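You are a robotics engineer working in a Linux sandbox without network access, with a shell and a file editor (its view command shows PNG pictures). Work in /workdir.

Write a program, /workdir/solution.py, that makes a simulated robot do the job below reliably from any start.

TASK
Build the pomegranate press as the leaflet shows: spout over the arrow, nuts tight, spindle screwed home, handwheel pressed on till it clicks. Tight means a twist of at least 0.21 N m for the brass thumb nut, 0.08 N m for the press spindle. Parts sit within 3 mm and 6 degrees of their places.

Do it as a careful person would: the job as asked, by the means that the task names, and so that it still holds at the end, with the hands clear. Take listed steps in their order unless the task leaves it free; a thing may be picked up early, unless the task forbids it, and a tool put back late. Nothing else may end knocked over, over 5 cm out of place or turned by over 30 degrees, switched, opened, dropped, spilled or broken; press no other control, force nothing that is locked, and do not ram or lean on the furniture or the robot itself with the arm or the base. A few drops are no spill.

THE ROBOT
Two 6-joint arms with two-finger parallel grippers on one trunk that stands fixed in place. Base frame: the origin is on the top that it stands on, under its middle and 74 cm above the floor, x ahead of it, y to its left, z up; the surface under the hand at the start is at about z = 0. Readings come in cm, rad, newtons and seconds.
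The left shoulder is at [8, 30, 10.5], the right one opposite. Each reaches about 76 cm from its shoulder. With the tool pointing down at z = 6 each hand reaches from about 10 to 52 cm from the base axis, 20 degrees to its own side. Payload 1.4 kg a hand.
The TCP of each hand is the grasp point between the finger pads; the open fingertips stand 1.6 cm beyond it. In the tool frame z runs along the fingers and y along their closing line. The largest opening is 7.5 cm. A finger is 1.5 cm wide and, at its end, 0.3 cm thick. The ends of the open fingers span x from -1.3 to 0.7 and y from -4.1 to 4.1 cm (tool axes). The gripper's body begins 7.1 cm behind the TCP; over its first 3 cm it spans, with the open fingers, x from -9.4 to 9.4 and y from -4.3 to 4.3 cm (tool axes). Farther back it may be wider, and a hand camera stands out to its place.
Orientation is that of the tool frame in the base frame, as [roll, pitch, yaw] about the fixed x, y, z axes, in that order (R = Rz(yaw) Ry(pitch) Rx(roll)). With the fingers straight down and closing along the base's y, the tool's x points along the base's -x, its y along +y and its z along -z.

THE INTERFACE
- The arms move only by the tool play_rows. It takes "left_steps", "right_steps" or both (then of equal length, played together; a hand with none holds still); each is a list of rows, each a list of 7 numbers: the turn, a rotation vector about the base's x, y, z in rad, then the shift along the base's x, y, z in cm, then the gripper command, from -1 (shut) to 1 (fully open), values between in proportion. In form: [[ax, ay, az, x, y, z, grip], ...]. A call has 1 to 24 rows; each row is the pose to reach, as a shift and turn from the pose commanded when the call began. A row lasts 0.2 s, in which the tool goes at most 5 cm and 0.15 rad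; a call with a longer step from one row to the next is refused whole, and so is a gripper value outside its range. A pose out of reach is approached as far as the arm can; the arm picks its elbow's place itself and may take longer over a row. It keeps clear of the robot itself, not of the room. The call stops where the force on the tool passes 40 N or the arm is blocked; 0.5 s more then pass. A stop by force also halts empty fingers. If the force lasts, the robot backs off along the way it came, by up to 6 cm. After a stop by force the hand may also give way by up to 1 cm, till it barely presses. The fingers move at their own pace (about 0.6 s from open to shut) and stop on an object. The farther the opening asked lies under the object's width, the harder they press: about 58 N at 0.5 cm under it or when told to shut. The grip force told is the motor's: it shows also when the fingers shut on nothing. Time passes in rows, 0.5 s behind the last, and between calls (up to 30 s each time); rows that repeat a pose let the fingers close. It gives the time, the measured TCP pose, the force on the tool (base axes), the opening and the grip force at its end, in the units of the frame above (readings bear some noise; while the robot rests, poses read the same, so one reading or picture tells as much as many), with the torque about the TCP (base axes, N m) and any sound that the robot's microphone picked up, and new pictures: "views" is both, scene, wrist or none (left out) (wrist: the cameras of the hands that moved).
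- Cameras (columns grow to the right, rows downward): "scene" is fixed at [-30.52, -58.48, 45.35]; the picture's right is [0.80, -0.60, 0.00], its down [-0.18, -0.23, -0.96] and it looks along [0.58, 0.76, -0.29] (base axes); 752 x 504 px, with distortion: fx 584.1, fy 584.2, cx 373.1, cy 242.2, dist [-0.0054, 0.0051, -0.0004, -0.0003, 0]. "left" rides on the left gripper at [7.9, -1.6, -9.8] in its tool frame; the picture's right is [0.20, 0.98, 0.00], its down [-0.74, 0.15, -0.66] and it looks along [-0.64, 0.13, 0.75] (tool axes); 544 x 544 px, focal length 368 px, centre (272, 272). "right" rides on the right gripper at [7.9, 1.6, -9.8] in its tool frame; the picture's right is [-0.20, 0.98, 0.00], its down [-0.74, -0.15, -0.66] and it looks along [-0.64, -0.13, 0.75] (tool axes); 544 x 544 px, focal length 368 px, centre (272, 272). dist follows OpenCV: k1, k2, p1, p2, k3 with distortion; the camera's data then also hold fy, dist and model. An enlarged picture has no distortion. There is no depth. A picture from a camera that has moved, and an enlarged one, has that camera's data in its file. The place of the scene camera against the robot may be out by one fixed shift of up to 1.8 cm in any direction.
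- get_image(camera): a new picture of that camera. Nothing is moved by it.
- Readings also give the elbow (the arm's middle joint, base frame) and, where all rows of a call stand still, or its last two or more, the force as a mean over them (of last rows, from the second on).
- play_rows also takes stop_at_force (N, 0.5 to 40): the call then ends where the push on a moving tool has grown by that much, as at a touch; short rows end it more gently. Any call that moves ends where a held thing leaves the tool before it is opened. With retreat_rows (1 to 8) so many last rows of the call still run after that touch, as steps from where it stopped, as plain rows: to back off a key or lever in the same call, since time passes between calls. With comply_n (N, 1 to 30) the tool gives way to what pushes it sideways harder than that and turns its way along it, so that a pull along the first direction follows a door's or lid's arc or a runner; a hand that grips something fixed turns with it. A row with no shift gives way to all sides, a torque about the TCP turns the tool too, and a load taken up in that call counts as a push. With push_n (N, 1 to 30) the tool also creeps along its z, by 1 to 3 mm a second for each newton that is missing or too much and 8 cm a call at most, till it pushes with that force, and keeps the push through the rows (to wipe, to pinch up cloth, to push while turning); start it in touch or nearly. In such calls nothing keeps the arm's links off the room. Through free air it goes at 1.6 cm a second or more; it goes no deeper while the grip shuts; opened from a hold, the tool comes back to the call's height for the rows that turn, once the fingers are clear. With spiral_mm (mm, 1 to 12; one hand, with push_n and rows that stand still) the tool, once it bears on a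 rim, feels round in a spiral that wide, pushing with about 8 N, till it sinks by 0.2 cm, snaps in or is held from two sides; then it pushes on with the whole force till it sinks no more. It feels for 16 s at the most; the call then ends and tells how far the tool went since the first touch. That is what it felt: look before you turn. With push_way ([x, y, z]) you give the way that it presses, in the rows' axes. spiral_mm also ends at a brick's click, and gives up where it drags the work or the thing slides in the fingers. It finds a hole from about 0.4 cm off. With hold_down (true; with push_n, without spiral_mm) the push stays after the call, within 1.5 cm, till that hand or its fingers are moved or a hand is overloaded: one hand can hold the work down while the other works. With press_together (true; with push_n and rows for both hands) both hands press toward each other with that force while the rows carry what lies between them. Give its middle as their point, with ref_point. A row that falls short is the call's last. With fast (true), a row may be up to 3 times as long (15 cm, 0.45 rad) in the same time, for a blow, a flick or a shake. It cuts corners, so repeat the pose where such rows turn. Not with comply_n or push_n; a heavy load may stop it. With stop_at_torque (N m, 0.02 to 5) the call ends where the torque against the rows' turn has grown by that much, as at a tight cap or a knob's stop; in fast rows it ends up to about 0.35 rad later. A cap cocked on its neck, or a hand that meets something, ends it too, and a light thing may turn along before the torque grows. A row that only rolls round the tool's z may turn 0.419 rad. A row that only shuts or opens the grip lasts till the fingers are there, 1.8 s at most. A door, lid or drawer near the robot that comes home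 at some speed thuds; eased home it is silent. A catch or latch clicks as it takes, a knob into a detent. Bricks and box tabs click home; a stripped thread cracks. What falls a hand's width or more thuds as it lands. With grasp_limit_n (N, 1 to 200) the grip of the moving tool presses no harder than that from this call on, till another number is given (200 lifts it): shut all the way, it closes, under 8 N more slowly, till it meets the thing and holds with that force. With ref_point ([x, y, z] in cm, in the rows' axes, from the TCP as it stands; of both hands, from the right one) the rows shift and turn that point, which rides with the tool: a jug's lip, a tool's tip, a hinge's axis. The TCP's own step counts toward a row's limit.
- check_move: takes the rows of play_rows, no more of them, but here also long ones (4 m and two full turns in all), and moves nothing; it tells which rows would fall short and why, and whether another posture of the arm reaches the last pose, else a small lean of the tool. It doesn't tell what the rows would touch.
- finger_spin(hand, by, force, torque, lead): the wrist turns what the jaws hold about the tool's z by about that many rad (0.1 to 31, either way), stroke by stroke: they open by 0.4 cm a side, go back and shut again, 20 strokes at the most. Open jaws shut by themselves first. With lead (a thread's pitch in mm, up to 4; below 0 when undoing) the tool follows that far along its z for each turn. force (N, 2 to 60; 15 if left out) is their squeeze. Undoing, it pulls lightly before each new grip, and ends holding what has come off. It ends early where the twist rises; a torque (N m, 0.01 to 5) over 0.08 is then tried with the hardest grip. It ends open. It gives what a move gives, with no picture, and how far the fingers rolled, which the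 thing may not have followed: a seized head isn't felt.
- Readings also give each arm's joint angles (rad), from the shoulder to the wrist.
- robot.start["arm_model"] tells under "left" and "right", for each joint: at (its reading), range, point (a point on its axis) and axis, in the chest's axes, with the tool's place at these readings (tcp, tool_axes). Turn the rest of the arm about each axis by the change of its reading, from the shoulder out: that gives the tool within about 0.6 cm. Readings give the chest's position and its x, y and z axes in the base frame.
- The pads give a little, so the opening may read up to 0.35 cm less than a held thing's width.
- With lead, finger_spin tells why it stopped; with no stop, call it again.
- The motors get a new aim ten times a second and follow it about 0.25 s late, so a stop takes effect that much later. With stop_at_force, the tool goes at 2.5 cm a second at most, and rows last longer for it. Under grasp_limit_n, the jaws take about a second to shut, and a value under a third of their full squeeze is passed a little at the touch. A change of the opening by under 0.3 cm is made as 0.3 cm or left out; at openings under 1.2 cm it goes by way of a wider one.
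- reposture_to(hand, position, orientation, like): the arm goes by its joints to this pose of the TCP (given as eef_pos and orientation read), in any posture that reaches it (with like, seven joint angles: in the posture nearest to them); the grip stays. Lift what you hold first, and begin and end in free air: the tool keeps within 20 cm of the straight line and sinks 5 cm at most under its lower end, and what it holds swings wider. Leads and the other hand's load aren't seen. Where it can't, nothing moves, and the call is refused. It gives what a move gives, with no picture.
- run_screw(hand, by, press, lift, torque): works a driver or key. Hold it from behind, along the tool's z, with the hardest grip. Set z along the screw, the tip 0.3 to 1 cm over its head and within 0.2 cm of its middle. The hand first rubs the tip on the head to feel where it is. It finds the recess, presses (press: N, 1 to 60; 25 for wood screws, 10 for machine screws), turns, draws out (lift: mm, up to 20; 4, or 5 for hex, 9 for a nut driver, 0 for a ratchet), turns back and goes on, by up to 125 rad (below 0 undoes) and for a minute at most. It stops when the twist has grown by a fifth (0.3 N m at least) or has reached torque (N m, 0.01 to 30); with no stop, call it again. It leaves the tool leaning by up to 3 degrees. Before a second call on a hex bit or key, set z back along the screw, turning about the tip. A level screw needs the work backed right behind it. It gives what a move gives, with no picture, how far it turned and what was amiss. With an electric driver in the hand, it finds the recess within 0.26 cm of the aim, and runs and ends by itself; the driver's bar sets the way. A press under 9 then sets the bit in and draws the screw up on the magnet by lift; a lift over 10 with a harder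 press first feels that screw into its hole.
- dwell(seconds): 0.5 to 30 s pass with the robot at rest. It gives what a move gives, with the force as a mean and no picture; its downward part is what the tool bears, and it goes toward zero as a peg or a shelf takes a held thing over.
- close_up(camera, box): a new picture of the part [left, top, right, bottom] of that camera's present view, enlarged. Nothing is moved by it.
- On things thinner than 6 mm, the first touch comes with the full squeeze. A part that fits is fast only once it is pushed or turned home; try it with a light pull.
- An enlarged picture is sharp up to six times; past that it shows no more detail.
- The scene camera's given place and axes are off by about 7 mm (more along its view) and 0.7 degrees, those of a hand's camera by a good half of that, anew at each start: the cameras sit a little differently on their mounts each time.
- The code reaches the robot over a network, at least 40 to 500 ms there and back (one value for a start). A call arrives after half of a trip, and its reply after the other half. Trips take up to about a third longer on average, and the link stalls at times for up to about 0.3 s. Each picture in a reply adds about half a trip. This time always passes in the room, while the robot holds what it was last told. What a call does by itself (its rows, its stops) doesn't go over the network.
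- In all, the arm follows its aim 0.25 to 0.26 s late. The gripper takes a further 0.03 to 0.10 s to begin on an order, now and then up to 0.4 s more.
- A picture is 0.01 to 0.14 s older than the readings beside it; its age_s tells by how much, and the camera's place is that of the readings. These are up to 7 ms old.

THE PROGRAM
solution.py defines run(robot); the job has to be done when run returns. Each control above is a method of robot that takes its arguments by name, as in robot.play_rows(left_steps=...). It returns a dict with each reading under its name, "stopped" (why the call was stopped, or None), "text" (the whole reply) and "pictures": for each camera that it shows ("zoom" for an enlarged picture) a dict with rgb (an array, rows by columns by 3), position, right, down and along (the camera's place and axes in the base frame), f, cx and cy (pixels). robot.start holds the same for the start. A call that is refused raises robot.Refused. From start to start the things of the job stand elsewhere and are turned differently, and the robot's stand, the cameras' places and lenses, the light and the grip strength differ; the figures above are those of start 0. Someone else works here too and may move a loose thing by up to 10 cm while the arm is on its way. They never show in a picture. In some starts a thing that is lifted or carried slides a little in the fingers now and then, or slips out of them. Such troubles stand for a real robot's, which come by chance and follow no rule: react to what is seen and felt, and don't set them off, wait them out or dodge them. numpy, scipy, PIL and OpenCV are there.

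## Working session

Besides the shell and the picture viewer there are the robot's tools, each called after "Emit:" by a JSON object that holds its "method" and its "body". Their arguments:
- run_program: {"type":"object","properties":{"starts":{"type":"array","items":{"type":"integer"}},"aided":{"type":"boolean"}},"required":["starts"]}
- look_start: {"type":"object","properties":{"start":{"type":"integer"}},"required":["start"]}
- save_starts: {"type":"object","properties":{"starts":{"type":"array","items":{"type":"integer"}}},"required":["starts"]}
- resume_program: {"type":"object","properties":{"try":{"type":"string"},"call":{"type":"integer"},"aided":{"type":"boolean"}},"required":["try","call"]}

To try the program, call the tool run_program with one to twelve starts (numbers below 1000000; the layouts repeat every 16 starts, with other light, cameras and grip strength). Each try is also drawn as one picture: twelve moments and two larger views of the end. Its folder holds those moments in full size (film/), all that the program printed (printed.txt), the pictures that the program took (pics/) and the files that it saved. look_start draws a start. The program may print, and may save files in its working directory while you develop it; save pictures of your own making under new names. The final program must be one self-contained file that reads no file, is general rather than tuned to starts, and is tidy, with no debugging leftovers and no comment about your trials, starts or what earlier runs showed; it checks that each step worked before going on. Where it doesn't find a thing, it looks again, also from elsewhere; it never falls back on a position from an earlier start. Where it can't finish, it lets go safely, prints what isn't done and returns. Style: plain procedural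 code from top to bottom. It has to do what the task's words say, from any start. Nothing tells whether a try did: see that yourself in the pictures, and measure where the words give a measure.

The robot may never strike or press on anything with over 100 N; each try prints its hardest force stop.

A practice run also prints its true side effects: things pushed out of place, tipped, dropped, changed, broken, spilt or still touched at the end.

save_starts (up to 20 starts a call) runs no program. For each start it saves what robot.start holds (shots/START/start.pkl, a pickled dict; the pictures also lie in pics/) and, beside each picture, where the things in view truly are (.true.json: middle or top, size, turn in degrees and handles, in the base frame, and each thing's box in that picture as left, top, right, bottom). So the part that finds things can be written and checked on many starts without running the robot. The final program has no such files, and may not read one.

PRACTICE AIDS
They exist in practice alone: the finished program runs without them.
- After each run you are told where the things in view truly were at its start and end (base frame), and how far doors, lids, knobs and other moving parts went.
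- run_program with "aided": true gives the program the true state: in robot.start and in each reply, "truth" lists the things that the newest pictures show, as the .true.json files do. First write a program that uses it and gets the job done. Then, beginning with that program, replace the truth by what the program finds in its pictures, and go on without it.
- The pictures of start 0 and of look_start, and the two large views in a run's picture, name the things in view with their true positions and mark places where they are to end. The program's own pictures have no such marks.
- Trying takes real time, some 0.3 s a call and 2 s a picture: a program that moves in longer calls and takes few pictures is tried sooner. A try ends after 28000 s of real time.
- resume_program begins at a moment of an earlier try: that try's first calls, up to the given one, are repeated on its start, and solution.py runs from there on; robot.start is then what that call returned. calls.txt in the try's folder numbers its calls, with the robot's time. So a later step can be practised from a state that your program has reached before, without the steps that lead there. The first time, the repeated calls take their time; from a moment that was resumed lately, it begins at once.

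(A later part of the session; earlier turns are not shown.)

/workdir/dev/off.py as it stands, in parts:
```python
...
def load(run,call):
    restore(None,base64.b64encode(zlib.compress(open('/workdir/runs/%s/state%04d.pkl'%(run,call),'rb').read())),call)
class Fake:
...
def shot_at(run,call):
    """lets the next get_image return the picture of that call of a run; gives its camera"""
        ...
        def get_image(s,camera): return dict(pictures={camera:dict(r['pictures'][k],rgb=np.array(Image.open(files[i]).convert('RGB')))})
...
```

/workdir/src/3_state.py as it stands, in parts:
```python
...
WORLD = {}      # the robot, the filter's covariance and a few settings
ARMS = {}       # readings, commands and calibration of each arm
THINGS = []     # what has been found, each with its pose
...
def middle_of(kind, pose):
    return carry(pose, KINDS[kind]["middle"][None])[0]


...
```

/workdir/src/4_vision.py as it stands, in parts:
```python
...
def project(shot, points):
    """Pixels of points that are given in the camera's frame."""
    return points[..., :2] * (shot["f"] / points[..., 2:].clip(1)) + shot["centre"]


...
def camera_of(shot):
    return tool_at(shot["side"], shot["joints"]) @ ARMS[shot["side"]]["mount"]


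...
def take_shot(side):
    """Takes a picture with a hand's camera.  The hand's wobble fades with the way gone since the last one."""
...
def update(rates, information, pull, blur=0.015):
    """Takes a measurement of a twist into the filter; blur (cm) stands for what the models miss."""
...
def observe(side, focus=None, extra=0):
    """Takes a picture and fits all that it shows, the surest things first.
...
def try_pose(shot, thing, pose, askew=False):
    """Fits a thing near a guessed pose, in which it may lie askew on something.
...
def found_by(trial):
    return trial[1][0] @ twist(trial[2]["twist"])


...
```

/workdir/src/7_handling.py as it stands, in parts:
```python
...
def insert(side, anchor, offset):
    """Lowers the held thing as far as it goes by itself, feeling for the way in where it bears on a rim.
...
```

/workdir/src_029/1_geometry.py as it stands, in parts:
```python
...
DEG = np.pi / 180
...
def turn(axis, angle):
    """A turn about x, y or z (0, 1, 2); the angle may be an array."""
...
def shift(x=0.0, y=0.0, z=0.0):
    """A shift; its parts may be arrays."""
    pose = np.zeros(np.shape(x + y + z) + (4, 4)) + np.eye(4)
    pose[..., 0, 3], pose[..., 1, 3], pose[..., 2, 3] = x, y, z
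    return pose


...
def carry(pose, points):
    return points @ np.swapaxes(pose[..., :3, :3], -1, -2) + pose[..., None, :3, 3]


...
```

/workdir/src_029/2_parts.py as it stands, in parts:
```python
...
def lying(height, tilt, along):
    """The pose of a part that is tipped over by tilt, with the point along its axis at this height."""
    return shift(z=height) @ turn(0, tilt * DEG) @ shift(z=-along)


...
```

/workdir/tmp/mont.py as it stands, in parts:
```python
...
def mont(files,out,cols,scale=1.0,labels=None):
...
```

```bash
cd /workdir; cat src/4_vision.py
```

```text
# ---------------------------------------------------------------- edges in pictures

def project(shot, points):
    """Pixels of points that are given in the camera's frame."""
    return points[..., :2] * (shot["f"] / points[..., 2:].clip(1)) + shot["centre"]


def edge_geometry(shot, view, edges):
    """Pixels and normals of edge samples, and how the pixels move with a twist of the model."""
    points = carry(view, edges[:, :3])
    depth = points[:, 2:].clip(1)
    rates = (view[:2, :3] - (points[:, :2] / depth)[:, :, None] * view[2, :3]) * (shot["f"] / depth)[:, :, None]
    normals = unit(np.einsum("nij,nj->ni", rates, edges[:, 3:6]))[:, ::-1] * [1, -1]
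    return project(shot, points), normals, np.concatenate([np.cross(edges[:, None, :3], rates), rates], 2)


def edge_maps(shot, blur):
    """For twelve directions, how surely an edge runs near each pixel; a low middle value where nothing is seen."""
    maps = shot["maps"]
    if not maps:
        level = cv2.blur(shot["image"][..., :1], (7, 7))[..., None] + 25
        across, down = (cv2.Sobel(shot["image"], -1, *order, scale=0.125) / level for order in ((1, 0), (0, 1)))
        xx, yy, xy = (across * across).sum(2), (down * down).sum(2), (across * down).sum(2)
        power = np.array([(xx - yy) * float(np.cos(angle)) + xy * float(2 * np.sin(angle)) - (xx + yy) / 2
                          for angle in np.arange(12) * np.pi / 6]).clip(0)
        maps["raw"] = power / (power + 0.025 ** 2) * shot["open"]
    if blur not in maps:
        kernel = cv2.getStructuringElement(cv2.MORPH_ELLIPSE, (blur | 1, blur | 1))
        maps[blur] = np.array([np.where(shot["open"], cv2.GaussianBlur(cv2.dilate(one, kernel), (0, 0), blur / 2), 0.3)
                               for one in maps["raw"]])
    return maps[blur]


def edge_score(shot, pixels, normals, weights, blur):
    """How well each set of pixels lies on edges with these normals."""
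    maps = edge_maps(shot, blur)
    bins = np.rint(np.arctan2(normals[:, 1], normals[:, 0]) * 12 / np.pi).astype(np.int32) % 12
    pixels = (pixels + 0.5).astype(np.int32).clip(0, len(maps[0]) - 1)
    return maps.ravel()[(bins * len(maps[0]) + pixels[..., 1]) * len(maps[0]) + pixels[..., 0]] @ (weights / weights.sum())


def nearest_edges(shot, pixels, normals, reach):
    """How far along each normal the nearest clear edge lies, and its contrast."""
    ways = np.arange(-reach - 1, reach + 1.01, 0.5)
    line = pixels[:, None] + ways[:, None] * normals[:, None]
    colours = sum(cv2.remap(shot["image"], (line + aside * normals[:, None, ::-1] * [1, -1]).astype(np.float32), None,
                            cv2.INTER_LINEAR, borderMode=cv2.BORDER_REPLICATE) for aside in (-1.5, 0, 1.5)) / 3
    slope = norm(colours[:, 2:] - colours[:, :-2], axis=2) / (colours[..., 0].mean(1, keepdims=True) + 25)
    before, middle, after = slope[:, :-2], slope[:, 1:-1], slope[:, 2:]
    peaks = middle * ((middle >= before) & (middle > after))
    best = np.arange(len(pixels)), np.argmax(np.sqrt(peaks) * np.exp(-0.5 * np.square(ways[2:-2] / (0.6 * reach))), 1)
    bend = np.minimum(before[best] - 2 * middle[best] + after[best], -1e-6)
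    return ways[2:-2][best[1]] + 0.25 * ((before[best] - after[best]) / bend).clip(-1, 1), peaks[best]


def search_pose(shot, view, edges, root):
    """Tries many twists of a model (root times unit normal numbers) and narrows down on the best one."""
    edges = edges[np.linspace(0, len(edges) - 1, min(len(edges), 160)).astype(int)]
    pixels, normals, motion = edge_geometry(shot, view, edges)
    _, sizes, ways = np.linalg.svd((motion @ root).reshape(-1, 6) / np.sqrt(len(edges)), full_matrices=False)
    if sizes[0] < 1.0:
        return np.zeros(6)
    sizes, ways, random = sizes[sizes > 0.25], ways[sizes > 0.25], WORLD["random"]
    motion = (motion @ root @ ways.T).reshape(-1, len(sizes)).astype(np.float32)
    tries = random.normal(0, 1.2, (int(np.clip(100 * sizes[0] * sizes[:3].mean(), 500, 5000)), len(sizes)))
    for blur in [blur for blur in (8, 8, 4, 4, 2, 2, 1, 1) if blur <= max(2, 1.5 * sizes[0])]:
        moved = pixels.astype(np.float32) + (tries.astype(np.float32) @ motion.T).reshape(len(tries), -1, 2)
        scores = edge_score(shot, moved, normals, edges[:, 6], blur) - 0.005 * np.square(tries).sum(1)
        best = tries[np.argsort(-scores)[:max(12, len(tries) // 40)]]
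        tries = np.vstack([best, best.repeat(20, 0) + random.normal(0, np.minimum(0.6 * blur / sizes, 0.7), (20 * len(best), len(sizes)))])
    return tries[0] @ ways


def match(shot, view, cov, edges_from):
    """Fits a model's edges to a picture.

    view carries the model into the camera's frame and cov is the covariance of
    that pose.  Gives the twist found, the edges' information on it, the share
    of the edges that were there, and their number; None if too little is in view.
    """
    edges = edges_from(view)
    if edges[:, 6].sum() < 10:
        return None
    values, vectors = np.linalg.eigh(cov)
    root = vectors * np.sqrt(values.clip(0))
    guess = search_pose(shot, view, edges, root)
    for stage, reach in enumerate((3.5, 3, 2, 2, 2)):
        moved = view @ twist(root @ guess)
        edges = edges_from(moved) if stage == 0 and guess.any() else edges
        if edges[:, 6].sum() < 10:
            return None
        pixels, normals, motion = edge_geometry(shot, moved, edges)
        offsets, contrast = nearest_edges(shot, pixels, normals, reach)
        rates = np.einsum("ni,nij->nj", normals, motion)
        weights = edges[:, 6] * np.square((contrast / 0.06).clip(0, 1) / (1 + np.square(offsets / (0.35 * reach)))) / 0.6 ** 2
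        information = rates.T * weights @ rates
        pull = rates.T @ (weights * offsets) + information @ root @ guess
        guess = np.linalg.solve(np.eye(6) + root.T @ information @ root, root.T @ pull)
    there = (contrast / 0.035).clip(0, 1) ** 2 * (np.abs(offsets) < 1.0)
    return dict(twist=root @ guess, information=information, pull=pull, surprise=norm(guess), pixels=pixels,
                share=there @ edges[:, 6] / edges[:, 6].sum(), count=edges[:, 6].sum(), there=there)


# ---------------------------------------------------------------- the filter

def camera_of(shot):
    return tool_at(shot["side"], shot["joints"]) @ ARMS[shot["side"]]["mount"]


def fade_wobble(side, kept):
    """Keeps only a share of what is known of a hand's wobble."""
    arm, own = ARMS[side], slice(ARMS[side]["first"] + 6, ARMS[side]["first"] + 12)
    arm["wobble"] = arm["wobble"] * kept
    WORLD["cov"][own] *= kept
    WORLD["cov"][:, own] *= kept
    WORLD["cov"][own, own] += np.diag((1 - kept ** 2) * WOBBLE ** 2)


def take_shot(side):
    """Takes a picture with a hand's camera.  The hand's wobble fades with the way gone since the last one."""
    arm, picture = ARMS[side], WORLD["robot"].get_image(camera=side)["pictures"][side]
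    place = shift(*(picture["position"] - arm["origin"]))
    place[:3, :3] = Rotation.from_matrix(np.transpose([picture[key] for key in ("right", "down", "along")])).as_matrix()
    joints = inverse(side, place @ inv(MOUNT[side]))
    arm["joints"] = joints if joint_room(joints) > -0.5 else arm["joints"]
    fade_wobble(side, np.exp(-(norm(arm["joints"] - arm["seen_at"]) / 0.8) ** 1.5 - 0.04))
    arm["seen_at"] = arm["joints"]
    colours = cv2.GaussianBlur(picture["rgb"].astype(np.float32), (0, 0), 0.7)
    shot = dict(side=side, joints=arm["joints"], opening=arm["opening"], f=picture["f"], maps={}, colours=colours,
                centre=np.array([picture["cx"], picture["cy"]]) - 0.5, open=np.ones(colours.shape[:2], bool),
                image=cv2.transform(colours, np.array([[1 / 3, 1 / 3, 1 / 3], [2, -2, 0], [0, 1.5, -1.5]])))
    if arm["opening"] > 7.4 and not arm["load"] and arm.setdefault("finger_fits", 0) < 6:
        fit_fingers(shot)
    grid = np.stack(np.meshgrid(*[np.arange(1.5, len(colours), 4)] * 2), -1).reshape(-1, 2)
    rays = carry(arm["mount"], np.c_[(grid - shot["centre"]) / shot["f"], np.ones(len(grid))] * 30)
    covered = hidden_by_hand(arm["opening"], arm["mount"][:3, 3], rays).reshape(len(colours) // 4, -1).repeat(4, 0).repeat(4, 1)
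    shot.update(open=np.pad(~covered[2:-2, 2:-2], 2), maps={}, grey=np.log(np.median(colours[covered], 0) + 5))
    for thing in THINGS:
        if not thing["hand"] and not thing["fixed"] and thing["kind"] != "base":
            loosen(thing, spread_of(thing["pose"], 0, 0.1, 0.01, 0))
    return shot


def hand_rates(side, joints):
    """The tool's twist in its own frame for each of the filter's unknowns."""
    arm, rates = ARMS[side], np.zeros((6, len(WORLD["cov"])))
    rates[:, arm["first"]:arm["first"] + 12] = np.c_[tool_jacobian(side, joints + arm["offsets"]), np.eye(6)]
    return rates


def view_rates(shot, thing):
    """A thing's twist against the camera for each of the filter's unknowns."""
    side, pose = shot["side"], pose_of(thing)
    rates = own_rates(thing["first"]) - adjoint(inv(pose) @ camera_of(shot)) @ own_rates(ARMS[side]["first"] + 12)
    rates -= adjoint(inv(pose) @ tool_at(side, shot["joints"])) @ hand_rates(side, shot["joints"])
    if thing["hand"]:
        rates += adjoint(inv(thing["pose"])) @ hand_rates(thing["hand"], ARMS[thing["hand"]]["joints"])
    return rates


def update(rates, information, pull, blur=0.015):
    """Takes a measurement of a twist into the filter; blur (cm) stands for what the models miss."""
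    damping = inv(np.eye(6) + information @ np.diag(np.repeat([blur / 10, blur], 3) ** 2))
    information, pull, cov = damping @ information, damping @ pull, WORLD["cov"]
    gain = cov @ rates.T @ inv(np.eye(6) + information @ rates @ cov @ rates.T)
    change, cov = gain @ pull, cov - gain @ information @ rates @ cov
    WORLD["cov"] = (cov + cov.T) / 2
    for arm in ARMS.values():
        offsets, wobble, mount = change[arm["first"]:arm["first"] + 18].reshape(3, 6)
        arm.update(offsets=arm["offsets"] + offsets, wobble=arm["wobble"] + wobble, mount=arm["mount"] @ twist(mount))
    for thing in THINGS:
        thing["pose"] = thing["pose"] @ twist(change[thing["first"]:thing["first"] + 6])


def fit_fingers(shot):
    """Finds the camera's place on the hand from the outline of the open fingers."""
    arm, edges = ARMS[shot["side"]], finger_edges()
    rates = -adjoint(arm["mount"]) @ own_rates(arm["first"] + 12)
    fit = match(shot, inv(arm["mount"]), rates @ WORLD["cov"] @ rates.T, lambda view: edges)
    note("fingers", shot["side"], fit["share"], fit["surprise"])  #DBG
    if fit["share"] > 0.7:
        update(rates, fit["information"], fit["pull"])
        arm["finger_fits"] += 1


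def seen_by(shot, points, skip=None):
    """Which points (camera frame) lie in the picture with no finger and no known thing before them."""
    camera, pixels = camera_of(shot), project(shot, points)
    seen = (pixels > 4).all(1) & (pixels < len(shot["image"]) - 5).all(1) & (points[:, 2] > 3)
    mount = ARMS[shot["side"]]["mount"]
    seen[seen] = ~hidden_by_hand(shot["opening"], mount[:3, 3], carry(mount, points[seen]))
    for other in THINGS:
        if other is not skip and not other["lost"] and seen.any():
            frame, kind = inv(pose_of(other)) @ camera, KINDS[other["kind"]]
            middle = carry(inv(frame), kind["middle"][None])[0]
            if kind["radius"] > 20 or norm(np.cross(unit(points[seen]), middle), axis=1).min() < kind["radius"] + 0.2:
                seen[seen] = ~hidden_by(kind["solids"], frame[:3, 3], carry(frame, points[seen]), 0.08)
    return seen


def edges_in_view(shot, kind, view, skip=None):
    middle = carry(view, KINDS[kind]["middle"][None])[0]
    if np.abs(middle[:2]).max() > 0.75 * middle[2] + 1.3 * KINDS[kind]["radius"]:
        return np.zeros((0, 7))
    step = min(5.5 * norm(middle) / shot["f"], KINDS[kind]["radius"] / 7)
    edges = model_edges(KINDS[kind]["solids"], inv(view)[:3, 3], step)
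    return edges[seen_by(shot, carry(view, edges[:, :3]), skip)]


def tints(shot, points):
    """The colours at points (camera frame), judged against the grey of the gripper."""
    columns, rows = np.moveaxis(np.rint(project(shot, points)).astype(int).clip(0, len(shot["colours"]) - 1), -1, 0)
    red, green, blue = np.moveaxis(np.log(shot["colours"][rows, columns] + 5) - shot["grey"], -1, 0)
    return np.stack([red - green, green - blue, green], -1), shot["open"][rows, columns]


def has_colour(kind, colours):
    low, high = np.transpose(KINDS[kind]["colour"])
    return ((colours > low) & (colours < high)).all(-1)


def colour_fits(shot, kind, view, skip=None):
    """Whether a model's pixels have its colour."""
    points = carry(view, KINDS[kind]["skin"])
    points = points[seen_by(shot, points - 0.7 * unit(points), skip)]
    WORLD["colour"] = np.median(tints(shot, points)[0], 0) if len(points) else None  #DBG
    return len(points) > 0 and has_colour(kind, np.median(tints(shot, points)[0], 0))


def fit_thing(shot, thing, extra=0):
    """Fits one thing and, if it is there, takes it into the filter.  None if it is out of view.

    extra is a covariance by which it may have moved unseen.
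    """
    rates, view = view_rates(shot, thing), inv(camera_of(shot)) @ pose_of(thing)
    free = np.array([1, 1, KINDS[thing["kind"]]["folds"] != ROUND, 1, 1, 1])
    cov = rates @ WORLD["cov"] @ rates.T + extra * np.outer(free, free)
    fit = match(shot, view, cov, lambda view: edges_in_view(shot, thing["kind"], view, thing))
    if fit is None:
        return None
    there = bool(fit["share"] > KINDS[thing["kind"]]["share"] + 3 / fit["count"] and fit["surprise"] < 5.5)
    if there and np.trace(cov[3:, 3:]) > 0.5 and not (thing["hand"] and fit["share"] > 0.8):
        there = bool(colour_fits(shot, thing["kind"], view @ twist(fit["twist"]), thing))
    shot.setdefault("fits", []).append((thing["kind"], there, fit))  #DBG
    if there:
        loosen(thing, extra * np.ones((6, 6)))
        update(rates, fit["information"], fit["pull"])
    if there or fit["count"] > 30:
        thing["misses"] = 0 if there else thing["misses"] + 1
    return there


def observe(side, focus=None, extra=0):
    """Takes a picture and fits all that it shows, the surest things first.

    The shot tells whether the thing in focus, which may have moved by extra, was there.
    """
    shot = take_shot(side)
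    others = [thing for thing in THINGS if thing is not focus and not thing["lost"] and not thing["fixed"]
              and thing["hand"] in (None, side)]
    for thing in sorted(others, key=lambda thing: (thing["kind"] != "base", -KINDS[thing["kind"]]["radius"])):
        if fit_thing(shot, thing) is False and thing["kind"] == "base" and thing["misses"] == 2:
            jostle(2, 0.4)
            fit_thing(shot, thing)
    shot["there"] = focus and fit_thing(shot, focus, extra)
    show(shot)  #DBG
    return shot


# ---------------------------------------------------------------- finding things

def candidates(shot, kind, rest, around, within):
    """Poses in which a kind of thing, resting in this way, would explain edges of the picture; the best first."""
    camera, model, found = inv(camera_of(shot)), KINDS[kind], [np.zeros((0, 5))]
    folds = model["folds"] if abs(rest[2, 2]) > 0.99 else 1
    cells = np.stack(np.meshgrid(np.arange(-10, 75, 9.0), np.arange(-65, 110, 9.0), 0.0), -1).reshape(-1, 3)
    local = carry(camera, cells + [0, 0, model["middle"][2] / 2])
    cells = cells[(np.abs(local[:, :2]).max(1) < 0.74 * local[:, 2] + 4) & (local[:, 1] < 0.45 * local[:, 2] + 4)
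                  & (norm(local, axis=1) < 62) & (norm(cells[:, :2] - around[:2], axis=1) < within + 6)]
    from_above = model_edges(model["solids"], inv(rest) @ [0.01, 0.02, 60, 1] @ np.eye(4, 3), model["radius"] / 6)
    for cell in cells:
        pixel = norm(carry(camera, cell[None])) / shot["f"]
        blur = 8 if model["radius"] / pixel > 45 else 4
        ways = np.arange(-4.5, 4.5, 0.85 * blur * pixel)
        moves = np.stack(np.meshgrid(ways, ways, 0.0), -1).reshape(-1, 3)
        steps = (moves @ camera[:3, :3].T).astype(np.float32)
        turns = 1 if folds == ROUND or kind == "pan" else int(2 * np.pi / folds * model["radius"] / pixel / (1.5 * blur)) + 1
        yaws, scores = np.arange(turns) * 2 * np.pi / folds / turns, []
        for view in camera @ shift(*cell) @ turn(2, yaws) @ rest:
            edges = model_edges(model["solids"], inv(view)[:3, 3], model["radius"] / 6) if turns == 1 else from_above
            points, normals = carry(view, edges[:, :3]).astype(np.float32), edge_geometry(shot, view, edges)[1]
            scores.append(edge_score(shot, project(shot, points + steps[:, None]), normals, edges[:, 6], blur))
        found.append(np.c_[cell + moves, np.max(scores, 0), yaws[np.argmax(scores, 0)]][np.max(scores, 0) > 0.4])
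    found, poses, skin = np.vstack(found), [], model["skin"][::len(model["skin"]) // 30 + 1]
    colours, seen = tints(shot, carry(camera @ shift(*found[:, :3].T) @ turn(2, found[:, 4]) @ rest, skin))
    found[:, 3] += 0.4 * ((has_colour(kind, colours) & seen).sum(1) / (seen.sum(1) + 1)).clip(max=0.6)
    while len(found) and len(poses) < 40:
        x, y, _, _, yaw = found[np.argmax(found[:, 3])]
        poses.append(shift(x, y) @ turn(2, yaw) @ rest)
        found = found[norm(found[:, :2] - [x, y], axis=1) > 1.3]
    return poses


def could_lie(kind, pose):
    """Whether a thing in this pose would rest on something, and not inside the robot or a known thing."""
    balls = KINDS[kind]["balls"]
    centres = carry(pose, balls[:, :3])[:, None]
    gaps = np.min([gaps_to(solids, at, centres, np.zeros(1)) for solids, at in obstacles()], 0)
    return (gaps - balls[:, 3] < -0.35).mean() < 0.12 and (np.minimum(gaps, centres[:, 0, 2]) - balls[:, 3]).min() < 0.45


def lookalikes(shot, kind, pose):
    """Other poses in which a part would look much the same; for the pan, the one in which its spout shows."""
    if kind == "full rack":
        return pose @ shift(np.array([-4.5, 4.5]))
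    if kind != "pan":
        angles = [-15, 0, 15] if kind == "floor" else [180] if KINDS[kind]["folds"] == 1 else []
        return shift(*pose[:3, 3]) @ turn(2, np.array(angles) * DEG) @ shift(*-pose[:3, 3]) @ pose
    poses, scores = pose @ turn(2, np.arange(0, 360, 2) * DEG), []
    for view in inv(camera_of(shot)) @ poses:
        edges = model_edges(KINDS[kind]["solids"], inv(view)[:3, 3], 0.3)
        edges = edges[norm(edges[:, :2], axis=1) > 7.2]
        colours = tints(shot, carry(view, np.array([[0, -7.8, 1], [0, -8.4, 1], [0, -9, 1]])))[0]
        scores.append(len(edges) > 10 and edge_score(shot, *edge_geometry(shot, view, edges)[:2], edges[:, 6], 2)
                      + 0.2 * has_colour(kind, colours).mean())
    note("spout", max(scores), np.sort(scores)[-10])  #DBG
    return [poses[np.argmax(scores)]] if max(scores) > 0.72 else []


def try_pose(shot, thing, pose, askew=False):
    """Fits a thing near a guessed pose, in which it may lie askew on something.

    Gives the merit of the fit, the guess with its covariance, and the fit.
    """
    kind, model = thing["kind"], KINDS[thing["kind"]]
    guess = pose, spread_of(pose, 8 if askew else 1.5 * (abs(pose[2, 2]) < 0.99), 30, 5, 0.8 if askew else model["perch"])
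    set_pose(thing, *guess)
    thing["lost"] = True
    rates, view = view_rates(shot, thing), inv(camera_of(shot)) @ pose
    cov = rates @ WORLD["cov"] @ rates.T
    drift = np.vstack([np.cross(np.eye(3), model["middle"]), np.eye(3)])
    sight = np.cross(unit(inv(view)[:3, 3] - model["middle"]), drift).T
    pinned = np.vstack([sight / 0.4, np.r_[pose[2, :3], 0, 0, 0] * model["radius"] / 0.6])
    cov = cov - cov @ pinned.T @ inv(np.eye(4) + pinned @ cov @ pinned.T) @ pinned @ cov
    fit = match(shot, view, cov, lambda view: edges_in_view(shot, kind, view))
    if not fit or not colour_fits(shot, kind, view @ twist(fit["twist"])) or not could_lie(kind, pose @ twist(fit["twist"])):
        return 0, guess, fit
    whole = model_edges(model["solids"], inv(view)[:3, 3], min(5.5 * norm(view[:3, 3]) / shot["f"], model["radius"] / 7))
    merit = fit["share"] - 0.4 * max(0, 0.8 - fit["count"] / whole[:, 6].sum()) - 2 / fit["count"] - 0.003 * fit["surprise"] ** 2
    CANDS.append((len(LOG), kind, pose @ twist(fit["twist"]), merit, fit["share"], fit["count"], WORLD["colour"]))  #DBG
    return merit - 0.03 * askew, guess, fit


def merit_of(trial):
    return trial[0]


def found_by(trial):
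    return trial[1][0] @ twist(trial[2]["twist"])


def detect(shot, thing, rests, around=np.zeros(2), within=200):
    """Looks for a lost thing in a picture; gives the merit of the find, or 0."""
    kind, camera, tried = thing["kind"], inv(camera_of(shot)), [(0, None, None)]
    for rest in rests:
        poses = [pose for pose in candidates(shot, kind, rest, around, within) if colour_fits(shot, kind, camera @ pose)
                 and not any(name == kind and norm(place - middle_of(kind, pose)) < 2.5 for name, place in WORLD["decoys"])]
        tried += [try_pose(shot, thing, pose) for pose in poses[:4]]
    best, askew = max(tried, key=merit_of), False
    if thing["strayed"] and 0.35 < merit_of(best) < 0.85:
        tilted = max([try_pose(shot, thing, found_by(one), True) for one in sorted(tried, key=merit_of)[-3:] if merit_of(one)],
                     key=merit_of)
        askew = merit_of(tilted) > max(merit_of(best) + 0.05, 0.55)
        best = tilted if askew else best
    if merit_of(best) > 0.4:
        tried = [try_pose(shot, thing, other, askew) for other in lookalikes(shot, kind, found_by(best))]
        best = max(tried + [(0, None, None) if kind == "pan" else best], key=merit_of)
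    merit, guess, fit = best
    note("detect", kind, merit, askew, guess is not None and found_by(best)[:3, 3]) if merit > 0.5 else None  #DBG
    if merit < KINDS[kind]["merit"]:
        return 0
    set_pose(thing, *guess)
    update(view_rates(shot, thing), fit["information"], fit["pull"])
    shot.setdefault("fits", []).append((kind, True, fit))  #DBG
    show(shot)  #DBG
    return merit
```

```bash
cd /workdir; cat src/2_parts.py; cat tmp/n1.py
```

```text
# ---------------------------------------------------------------- the parts

ROUND = 24      # a round part looks the same after any turn; it is planned in this many steps
# Ranges of log(red / green), log(green / blue) and log(green) against the gripper's grey.
RED, BLACK = [(0.45, 1.5), (-0.3, 0.2), (-1.0, 0.7)], [(-0.17, 0.15), (-0.2, 0.15), (-1.1, 0.35)]
STEEL, BRASS = [(-0.35, 0.17), (-0.2, 0.15), (-0.1, 1.8)], [(0.0, 0.6), (0.75, 1.7), (-0.4, 1.8)]
WHITE, BRIGHT_STEEL = [(-0.15, 0.25), (-0.15, 0.35), (0.3, 3)], [(-0.35, 0.22), (-0.2, 0.25), (-0.1, 1.8)]
PAPER = [(-0.1, 0.08), (-0.12, 0.14), (0.25, 3)]
OAK, PINE = [(0.1, 0.65), (0.18, 0.72), (-0.6, 0.9)], [(-0.02, 0.28), (0.1, 0.45), (0.15, 1.6)]


def kind_of(solids, colour, folds=1, two_ended=False, rests=(), perch=0.03, share=0.5, merit=0.63, painted=None):
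    """A model with the turns about z that leave it alike (folds), the ways in which it can lie besides
    standing, how high it may perch on other things, the share of its edges that a picture has to show, the
    merit that a fresh find needs, and how many of its solids have the colour."""
    balls = model_balls(solids) if colour else np.zeros((1, 4))
    middle = (balls[:, :3].min(0) + balls[:, :3].max(0)) / 2
    alike = turn(2, np.arange(folds) * 2 * np.pi / folds)
    if two_ended:
        alike = np.vstack([alike, alike @ shift(z=2 * middle[2]) @ DOWN])
    return dict(solids=solids, colour=colour, folds=folds, alike=alike, rests=[np.eye(4), *rests], perch=perch,
                share=share, merit=merit, balls=balls, skin=model_balls(solids[:painted])[:, :3] if colour else None,
                middle=middle, radius=(norm(balls[:, :3] - middle, axis=1) + balls[:, 3]).max())


def lying(height, tilt, along):
    """The pose of a part that is tipped over by tilt, with the point along its axis at this height."""
    return shift(z=height) @ turn(0, tilt * DEG) @ shift(z=-along)


def cut_out(half_x, half_y, corner, top, at):
    return slab(half_x, half_y, corner, top - 0.5, top, at=at, edges="c", solid=False, bevel=0)


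def moved_by(solids, pose):
    return [dict(piece, at=pose @ piece["at"], middle=carry(pose, piece["middle"][None])[0]) for piece in solids]


POSTS = [shift(-9.2), shift(9.2)]
SLOTS = [turn(2, k * np.pi / 4) @ shift(y=4.4) for k in range(8)]
RACK_PLACES = [shift(x, y, 0.5) for x in (-6.75, -2.25, 2.25, 6.75) for y in (-2.4, 2.4)]
BLOCK_PLACES = [shift(0.6, y, 2.5) for y in (-2, 2)]
KINDS = {
    "base": kind_of([slab(11, 7.5, 2, 2.8, 4, bevel=0.15), slab(10.6, 7.1, 1.8, 0, 3, edges="")] + [piece for at in POSTS for piece in (
        disc(1.1, 3.9, 5.2, at=at, edges=""), disc(0.75, 5.2, 16, at=at, edges="ts"),
        disc(0.4, 16, 19.6, at=at, edges="ts", bevel=0.1))]
                    + [slab(0.6, 0.3, 0.05, 4, 4.8, at=at @ shift(y=3.05), edges="") for at in SLOTS[1::2]], RED, 2, painted=1),
    "pan": kind_of([disc(7, 0, 2.15, hole=6.72, edges="tbsT"), disc(6.9, 0, 0.3, edges=""),
                    disc(0.55, 7, 9.4, at=shift(z=0.85) @ turn(0, np.pi / 2), edges="ts")]
                   + [slab(0.4, 0.35, 0.05, 0, 1.4, at=at @ shift(y=1.9), edges="") for at in SLOTS[1::2]], STEEL),
    "floor": kind_of([disc(5.7, 0, 1.65, hole=3.35, edges=""), disc(3.5, 0, 0.4, edges=""),
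                      disc(5.7, 0, 1.75, hole=3.35, edges="tbsT", bevel=0.08, solid=False)]
                     + [cut_out(1.48, 0.43, 0.02, 1.65, at) for at in SLOTS], BLACK, 8),
    "stave": kind_of([slab(1.45, 0.385, 0.06, 0, 7.5, bevel=0.06)], OAK, 2, True, [lying(0.39, 90, 3.75)], perch=0.1),
    "hoop": kind_of([disc(5.56, 0, 1.8, hole=5.25, bevel=0.08), disc(5.5, 1.45, 1.8, hole=4.07, edges="T")], STEEL, ROUND),
    "plunger": kind_of([disc(3.85, 0, 1.3, bevel=0.1), disc(1.1, 1.3, 8.27, edges="ts")], PINE, ROUND,
                       rests=[lying(2.6, 111.5, 3.8)]),
    "bar": kind_of([slab(10.9, 1.7, 1.56, 0, 1.57, bevel=0.1), cut_out(0.65, 0.65, 0.65, 1.57, shift())]
                   + [cut_out(0.49, 0.49, 0.49, 1.57, at) for at in POSTS], RED, 2),
    "washer": kind_of([disc(1.2, 0, 0.25, hole=0.43, edges="tbT")], STEEL, ROUND, True),
    "nut": kind_of([disc(1.38, 0.64, 2, hole=0.4, edges="tbsT"), disc(0.96, 0, 0.66, hole=0.4, edges="bsB")], BRASS, ROUND,
                   rests=[lying(1.38, 90, 1.2), lying(0, 180, 2)], perch=0.1),
    "spindle": kind_of([disc(0.54, 0, 4.4, edges="bs", bevel=0.12), disc(1.38, 4.4, 6), disc(0.5, 6, 7, edges="ts", bevel=0.08)],
                       BRIGHT_STEEL, ROUND, rests=[lying(1.2, 80, 3.7)], perch=0.1, share=0.45, merit=0.57),
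    "wheel": kind_of([disc(3.56, 0, 0.86, hole=2.63, edges="tbTB", bevel=0.42), disc(2.8, 0.2, 0.7, edges=""),
                      disc(1.2, 0, 2.36, edges="ts", bevel=0.3)], BLACK, ROUND, merit=0.79),
    "rack": kind_of([slab(9.5, 4, 1.05, 0, 1.9)], PINE, 2),
    "block": kind_of([slab(8.5, 4, 0.6, 0, 1.72), cut_out(0.68, 0.68, 0.68, 1.72, shift(5.75))]
                     + [slab(2, 0.3, 0.05, -0.8, 0, at=at, edges="") for at in BLOCK_PLACES], PINE),
    # What stands round the kit: its leaflet, the other kit's housing, and the room (wall, other leaflet, counter).
    "leaflet": kind_of([slab(21.2, 16, 0.05, -0.3, 0, at=turn(0, 61.5 * DEG) @ shift(y=16), edges="t")]
                       + [slab(21, 2, 0.1, 0, 1.8 * y - 4, at=shift(y=y), edges="") for y in (5, 9, 13, 17)], PAPER, painted=1),
    "housing": kind_of([slab(7.3, 8.2, 1.2, 0, 9.7)], WHITE, 2),
    "wall": kind_of([slab(110, 3, 0.1, 0, 70, at=shift(y=3), edges=""),
                     slab(25, 16, 0.1, -3, 0, at=shift(78, -20.5) @ turn(0, 61.5 * DEG) @ shift(y=16), edges=""),
                     slab(20, 42, 0.1, -1, 3, at=shift(-63.3, -42), edges=""),
                     slab(10, 42, 0.1, 3, 20, at=shift(-73.3, -42), edges="")], None),
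}
for holder, part, places, colour in (("rack", "stave", RACK_PLACES, OAK), ("block", "washer", BLOCK_PLACES, PINE)):
    KINDS["full " + holder] = kind_of(KINDS[holder]["solids"] + [piece for place in places for piece in moved_by(
        KINDS[part]["solids"], place)], colour, KINDS[holder]["folds"])


def pinches(places, width, pitches, depths, free=35):
    """Ways to grip a part: rows of tool pose in the part's frame, width between the pads, and cost.

    At each place the pads close along y.  The tool is pitched about that line, at little cost up to free
    degrees, and the place lies depth beyond the TCP.
    """
    return [(place @ turn(1, -pitch * DEG) @ DOWN @ shift(0.35 - 0.3 * depth, 0, -depth), width,
             0.25 * (pitch / free) ** 2 + 1.2 * (depth - depths[0]) + cost)
            for place, cost in places for pitch in pitches for depth in depths]


def round_the_wall(radius, height, angles):
    """Places on a round wall, set so that it meets the middle of the pads and is not turned by them."""
    return [(turn(2, angle * DEG) @ shift(0, radius, height) @ turn(2, flip) @ shift(-0.3), 0)
            for angle in angles for flip in (0, np.pi)]


STEEP, ALL_ROUND = range(-40, 71, 10), range(-150, 151, 10)
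GRASPS = {
    "pan": pinches(round_the_wall(6.86, 1.5, range(0, 360, 15)), 0.35, range(-45, 46, 15), (0.6, 0.9), 20),
    "floor": pinches(round_the_wall(4.5, 1.25, (0, 22.5)), 2.45, range(-40, 41, 10), (1.0, 1.25), 20),
    "stave": pinches([(shift(z=6.8), 0)], 0.77, STEEP, (0.5, 0.8, 1.1), 25)
             + pinches([(shift(z=6.5) @ turn(2, np.pi / 2), 1.5)], 2.9, ALL_ROUND, (0.8, 1.3), 70),
    "hoop": pinches(round_the_wall(4.78, 1.55, (0,)), 1.6, range(-40, 41, 10), (0.3, 0.6), 20),
    "plunger": pinches([(shift(z=z), 0) for z in (7.2, 6.2, 5.2)], 2.2, range(-110, 111, 10), (0.3, 0.8)),
    "bar": pinches([(shift(x, 0, 0.95), (x / 2.5) ** 2) for x in range(-6, 7)], 3.4, range(-60, 61, 10), (0.65, 0.9), 50),
    "washer": pinches([(shift(z=0.125), 0)], 2.4, STEEP, (1.0, 1.2, 1.35)),
    "nut": pinches([(shift(z=1.35), 0)], 2.76, ALL_ROUND, (0.6, 0.9), 50)
           + pinches([(shift(z=1.05), 1)], 2.76, [*range(-170, -109, 10), *range(110, 181, 10)], (1.0, 1.2), 90)
           + pinches([(shift(z=1) @ turn(0, sign * np.pi / 2), 3) for sign in (1, -1)], 2.0, (0,), (0.7, 1.1)),
    "spindle": pinches([(shift(z=5.2), 0)], 2.8, ALL_ROUND, (0.5, 0.9, 1.2), 50)
               + pinches([(shift(z=z), 4 - z / 2) for z in (3.4, 2.2, 1.0)], 1.2, ALL_ROUND, (1.1, 1.35), 50),
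    "wheel": pinches([(shift(z=1.75), 0)], 2.4, STEEP, (0.85, 1.05, 1.25)),
}


def fitting(entry, rise, lift=3.0, drop=0.0, guided=False):
    """How a part goes in: from this high over its place it meets others, the hand comes from rise above and has
    lifted it by lift, and it is let go drop above its place.  A guided part goes on a pin or into a bore.

    within is how far from its place a picture may show it.
    """
    return dict(entry=entry, rise=rise, lift=lift, drop=drop, guided=guided, within=0.45 if guided else 0.28)


FITTINGS = {"pan": fitting(0.7, 5), "floor": fitting(1.8, 5), "stave": fitting(1.35, 9, 9), "hoop": fitting(1.5, 3.5),
            "plunger": fitting(6.5, 8.5, 5), "bar": fitting(3.6, 4.8), "washer": fitting(1.9, 3.2, drop=0.7, guided=True),
            "nut": fitting(0.95, 2.5, guided=True), "spindle": fitting(1.87, 3.2, guided=True),
            "wheel": fitting(0.8, 2.5, guided=True)}
# A thread's pitch, the way from its start to its seat, and the twist (N m) that it is tightened with.
THREADS = {"nut": dict(pitch=0.125, way=0.7, twist=0.38), "spindle": dict(pitch=0.175, way=1.0, twist=0.2)}
exec(open('/workdir/dev/off.py').read())
run='030_start103'
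for st,calls,near in ((733,(743,),(57.3,-6.6)),(751,(757,759,766),(57.3,-6.6)),(774,(781,783,786,799),(57.3,-6.6))):
  for c in calls:
    load(run,st); nut=[t for t in things_of('nut')+[t for t in THINGS if t['kind']=='nut'] if not t['placed']][0]; nut.update(hand=None,lost=True); ARMS['left']['load']=None
    k=shot_at(run,c); shot=observe(k); res=[]; t0=time.time()
    for i,rest in enumerate(KINDS['nut']['rests']):
        for yaw in np.arange(0,360,30) if i==1 else (0,):
            p=shift(*near)@turn(2,yaw*DEG)@shift(*-middle_of('nut',rest)[:2])@rest
            tr=try_pose(shot,nut,p); res.append((round(tr[0],2),i,yaw))
    print(c,'dist %.0f'%norm(camera_of(shot)[:3,3]-[*near,1]),'up',res[0][0],'down',res[-1][0],'lying',[r[0] for r in res[1:-1]],'%.1fs'%(time.time()-t0))
```

```bash
cd /workdir; ls runs/030_start103 | head -20; ls runs/030_start103/pics | sed -n '1,3p'; cat dev/off.py; cat tmp/mont.py; tmp/N 030_start103 700 830 170 | head -70
```

```text
calls.txt
film
film.png
log.pkl
notes.txt
pics
printed.txt
solution.py
state0075.pkl
state0113.pkl
state0140.pkl
state0169.pkl
state0197.pkl
state0230.pkl
state0263.pkl
state0293.pkl
state0325.pkl
state0356.pkl
state0385.pkl
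state0415.pkl
000_left.json
000_left.png
000_right.json
"""offline: load the source, hooks and a saved state"""
import pickle,glob,sys,os,time,numpy as np,base64,zlib
exec(compile(''.join(open(f).read() for f in sorted(glob.glob('/workdir/src/[0-9]*.py')))+open('/workdir/dev/hooks.py').read(),'all','exec'))
np.set_printoptions(precision=2,suppress=True,linewidth=200)
def load(run,call):
    restore(None,base64.b64encode(zlib.compress(open('/workdir/runs/%s/state%04d.pkl'%(run,call),'rb').read())),call)
class Fake:
    """kinematic stand-in: the arm goes where it is told, pictures confirm everything"""
    Refused=RuntimeError
    def __init__(s): s.T={k:ARMS[k]['command'].copy() for k in SIDES}; s.w={k:ARMS[k]['opening'] for k in SIDES}; s.n=0; s.stop=0
    def reply(s):
        r=dict(stopped=None,text=''); LOG.append(dict(name='play',r={}))
        for k,T in s.T.items():
            r[k+'_eef_pos']=T[:3,3].copy(); r[k+'_orientation']=Rotation.from_matrix(T[:3,:3]).as_euler('xyz'); r[k+'_gripper_width']=s.w[k]; r[k+'_joint angles']=np.zeros(7)
            r[k+'_force']=r[k+'_ft_torque']=np.zeros(3)
        return r
    def play_rows(s,**kw):
        for k in SIDES:
            if k+'_steps' in kw:
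                a=kw[k+'_steps'][-1]; s.n+=len(kw[k+'_steps']); T=s.T[k].copy(); T[:3,:3]=Rotation.from_rotvec(a[:3]).as_matrix()@T[:3,:3]; T[:3,3]+=a[3:6]; s.T[k]=T; s.w[k]=max((a[6]+1)*3.75,s.stop)
        return s.reply()
    def reposture_to(s,**kw): return s.reply()
    def check_move(s,**kw): return dict(text='')
def fake():
    global observe,grip,learn_lead,fit_thing
    F=WORLD['robot']=Fake(); observe=lambda *a,**k: dict(there=True); learn_lead=lambda *a: None; fit_thing=lambda *a: True
    for a in ARMS.values(): a['lead']=np.zeros((6,2))
    real=grip
    def grip(side,thing,grasp): F.stop=grasp[1]; real(side,thing,grasp)
    real_release=release
    def rel(*a): F.stop=0; real_release(*a)
    globals()['release']=rel
    return F
def shot_at(run,call):
    """lets the next get_image return the picture of that call of a run; gives its camera"""
    from PIL import Image
    d=pickle.load(open(f'/workdir/runs/{run}/log.pkl','rb')); log=d['log']; off=d.get('offset',0)
    files=[f for f in sorted(glob.glob(f'/workdir/runs/{run}/pics/*.png'),key=lambda f:int(os.path.basename(f).split('_')[0])) if not os.path.basename(f).startswith('000_')]
    shots=[i for i,e in enumerate(log) if e['r'].get('pictures')]; files=dict(zip(shots[::-1],files[::-1]))
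    i=call-1-off; r=log[i]['r']; k=list(r['pictures'])[0]
    for e in log[:i][::-1]:
        if 'left_eef_pos' in e['r']: take_readings(e['r']); break
    class R:
        def get_image(s,camera): return dict(pictures={camera:dict(r['pictures'][k],rgb=np.array(Image.open(files[i]).convert('RGB')))})
    WORLD['robot']=R(); OFFSET[0]=call; LOG[:]=[]; SHOW['dir']='/workdir/tmp'
    return k
import sys
from PIL import Image, ImageDraw
def mont(files,out,cols,scale=1.0,labels=None):
    ims=[Image.open(f).convert('RGB') if isinstance(f,str) else Image.fromarray(f) for f in files]
    ims=[im.resize((int(im.width*scale),int(im.height*scale)),Image.LANCZOS) for im in ims]
    w=max(i.width for i in ims);h=max(i.height for i in ims)
    rows=(len(ims)+cols-1)//cols
    M=Image.new('RGB',(w*cols,h*rows))
    for k,im in enumerate(ims):
        d=ImageDraw.Draw(im); d.text((4,4),labels[k] if labels else (files[k][-40:] if isinstance(files[k],str) else str(k)),fill=(255,255,0))
        M.paste(im,(k%cols*w,k//cols*h))
    M.save(out)
if __name__=='__main__':
    mont(sys.argv[4:],sys.argv[1],int(sys.argv[2]),float(sys.argv[3]))
702: STOP play_rows stopped in row 7 (left hand): the torque grew by the amount asked; the commanded pose is now the measured one
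702: stroke 1200.50 18.04 room 65.00 -60.00 turned 11.34 stopped in row 7 (left hand): the torque grew by the amount asked; the commanded pose is now the measured one T[3
708: STOP play_rows stopped in row 3 (left hand): the torque grew by the amount asked; the commanded pose is now the measured one
708: stroke 1206.90 18.05 room 65.00 -60.00 turned 1.87 stopped in row 3 (left hand): the torque grew by the amount asked; the commanded pose is now the measured one T[30
713: RESULT nut [ 0.09 -0.39 -0.  ] [ 0.13 -0.06 -0.  ] T[30.0, 37.2, 18.9] y73.0 t0 
713: plan nut 0 3.93 1.20 grasp [ 0.   -0.7   0.   -0.52  0.    1.7 ] False
728: before grip [ 0.    0.    0.    0.06 -0.03 -0.02]
731: in hand [-0.   -0.01  0.   -0.01 -0.   -0.07] 2.54
733: STOP play_rows stopped in row 5 (left hand): the held thing left the tool; the commanded pose is now the measured one
733: TROUBLE the arm was stopped on its way T[30.0, 37.2, 18.9] y73.0 t0 
738: press 1 [29.35 27.66  0.07] -91.41
740: press 2 [29.35 27.89  0.07] -91.31
743: fingers right 0.99 0.34
743: detect nut 0.82 False [57.36 -6.56 -0.01]
745: fingers right 0.98 0.37
749: detect nut 0.61 False [57.32 -6.61  0.04]
751: detect nut 0.77 True [57.17 -6.58 -1.11]
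751: TROUBLE the hand cannot get at the nut T[30.0, 37.2, 18.9] y73.0 t0 
753: press 1 [29.26 28.26  0.07] -90.97
755: press 2 [29.26 28.25  0.07] -90.91
757: detect nut 0.70 False [57.3  -6.68  0.05]
766: detect nut 0.55 False [57.27 -6.73 -0.18]
768: detect nut 0.66 False [57.27 -6.74 -0.18]
770: plan nut 1 9.37 5.74 grasp [ 0.   -0.87  0.   -0.74  0.    1.87] False
774: TROUBLE the nut is not where it was T[30.0, 37.2, 18.9] y73.0 t0 
777: press 1 [29.27 28.24  0.07] -90.95
779: press 2 [29.27 28.2   0.07] -90.96
783: plan nut 1 9.12 6.09 grasp [0.   0.52 0.   0.38 0.   2.17] [34.84  2.11  0.  ]
801: before grip [ 0.   -0.    0.   -0.03 -0.05 -0.05]
804: in hand [-0.   -0.   -0.    0.02  0.04  0.12] 2.86
809: line up [ 0.26 -0.15  0.  ] [0.06 0.01 0.05] T[30.0, 37.2, 18.9] y73.0 t0
814: line up [-0.25 -0.21 -0.  ] [-0.01 -0.13 -0.18] T[30.0, 37.2, 18.9] y73.0 t0
819: line up [ 0.03 -0.03 -0.  ] [-0.06 -0.05 -0.03] T[30.0, 37.2, 18.9] y73.0 t0
820: sink 0.20 [ 0.57 -0.06  0.  ] [-0.09  0.13  0.07] T[30.0, 37.2, 18.9] y73.0 t0 F[-0.5, -0.4, 0.7] M[0.02, 0.03, 0.0] w2.86
823: plan nut 0 2.21 1.11 grasp [0.   0.52 0.   0.15 0.   1.95] False
```

```bash
cd /workdir; cat > tmp/n2.py <<'EOF'
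exec(open('/workdir/dev/off.py').read())
from PIL import Image
sys.path.insert(0,'/workdir/tmp'); from mont import mont
run='030_start103'; ims=[]; labs=[]
for st,calls,near in ((733,(743,749),(57.3,-6.6)),(751,(757,759,766,768),(57.3,-6.6)),(774,(781,783,786,799),(57.3,-6.6))):
  for c in calls:
    load(run,st)
    try: k=shot_at(run,c)
    except Exception as e: print(c,e); continue
    rgb=WORLD['robot'].get_image(k)['pictures'][k]['rgb']
    shot=take_shot(k)
    p=project(shot,carry(inv(camera_of(shot)),np.array([[*near,1.2]])))[0].astype(int)
    r=int(368*3.2/norm(camera_of(shot)[:3,3]-[*near,1]))
    im=Image.fromarray(rgb).crop((p[0]-r,p[1]-r,p[0]+r,p[1]+r)).resize((260,260),Image.BICUBIC)
    ims.append(np.array(im)); labs.append(str(c))
mont(ims,'tmp/m.png',5,1,labs)
EOF
OMP_NUM_THREADS=1 python tmp/n2.py 2>&1 | tail -5
```

```text
(no output)
```

View /workdir/tmp/m.png

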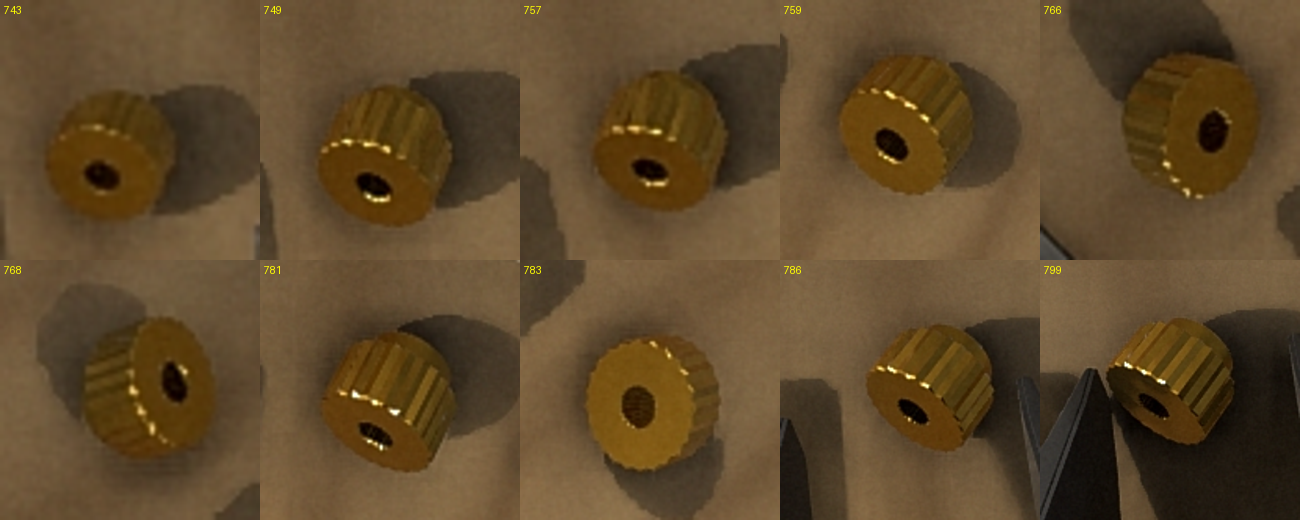

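```bash
cd /workdir; cat > tmp/n3.py <<'EOF'
exec(open('/workdir/dev/off.py').read())
from PIL import Image, ImageDraw
sys.path.insert(0,'/workdir/tmp'); from mont import mont
run='030_start103'; ims=[]; labs=[]
for st,calls,near in ((733,(743,749),(57.3,-6.6)),(751,(757,759,766,768),(57.3,-6.6)),(774,(781,783,786,799),(57.3,-6.6))):
  for c in calls:
    load(run,st); nut=[t for t in THINGS if t['kind']=='nut' and not t['placed']][0]; nut.update(hand=None,lost=True); ARMS['left']['load']=None
    k=shot_at(run,c)
    rgb=WORLD['robot'].get_image(k)['pictures'][k]['rgb']
    shot=observe(k)
    res=[]
    for tilt,h,al in ((90,1.38,1.2),(59,1.55,1.2)):
      rest=lying(h,tilt,al)
      for yaw in np.arange(0,360,20):
            p=shift(*near)@turn(2,yaw*DEG)@shift(*-middle_of('nut',rest)[:2])@rest
            tr=try_pose(shot,nut,p); res.append((tr[0],tilt,yaw,tr))
    m,tilt,yaw,tr=max(res,key=lambda r:r[0])
    p=project(shot,carry(inv(camera_of(shot)),np.array([[*near,1.2]])))[0].astype(int)
    r=int(368*2.6/norm(camera_of(shot)[:3,3]-[*near,1]))
    im=Image.fromarray(rgb).crop((p[0]-r,p[1]-r,p[0]+r,p[1]+r)).resize((260,260),Image.BICUBIC)
    d=ImageDraw.Draw(im)
    for q,t in zip(tr[2]['pixels'],tr[2]['there']):
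        x,y=(q+0.5-p+r)*130/r; d.ellipse((x-1.5,y-1.5,x+1.5,y+1.5),fill=(0,255,0) if t>0.5 else (255,0,0))
    ims.append(np.array(im)); labs.append('%d m%.2f t%d y%d s%.2f'%(c,m,tilt,yaw,tr[2]['share']))
    print(labs[-1],found_by(tr)[:3,3],found_by(tr)[:3,2], max(r[0] for r in res if r[1]==90))
mont(ims,'tmp/m.png',5,1,labs)
EOF
OMP_NUM_THREADS=1 python tmp/n3.py 2>&1 | tail -12
```

```text
743 m0.97 t59 y320 s1.00 [57.88 -5.91  0.81] [-0.6  -0.61  0.52] 0.6097275447844009
749 m0.89 t59 y300 s0.92 [57.7  -6.3   0.76] [-0.63 -0.57  0.53] 0.6293684893876114
757 m0.86 t59 y320 s0.88 [58.08 -5.93  0.84] [-0.61 -0.61  0.51] 0.6725002579476191
759 m0.87 t59 y320 s0.92 [58.04 -5.91  0.64] [-0.62 -0.58  0.53] 0.5798847016483212
766 m0.94 t59 y320 s0.98 [58.03 -6.23  0.69] [-0.61 -0.58  0.53] 0.6112547055041225
768 m0.90 t59 y320 s0.93 [57.96 -5.95  0.77] [-0.63 -0.56  0.53] 0.6563732269472913
781 m0.92 t59 y320 s0.96 [57.96 -5.98  0.69] [-0.61 -0.59  0.53] 0.6068357166287479
783 m0.88 t59 y300 s0.94 [58.1  -5.98  0.57] [-0.62 -0.58  0.52] 0.49409487930368434
786 m0.95 t59 y300 s0.99 [58.18 -5.99  0.73] [-0.62 -0.58  0.53] 0.5267228567901913
799 m0.90 t59 y300 s0.94 [58.08 -5.9   0.8 ] [-0.61 -0.58  0.54] 0.6715850058687419
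```

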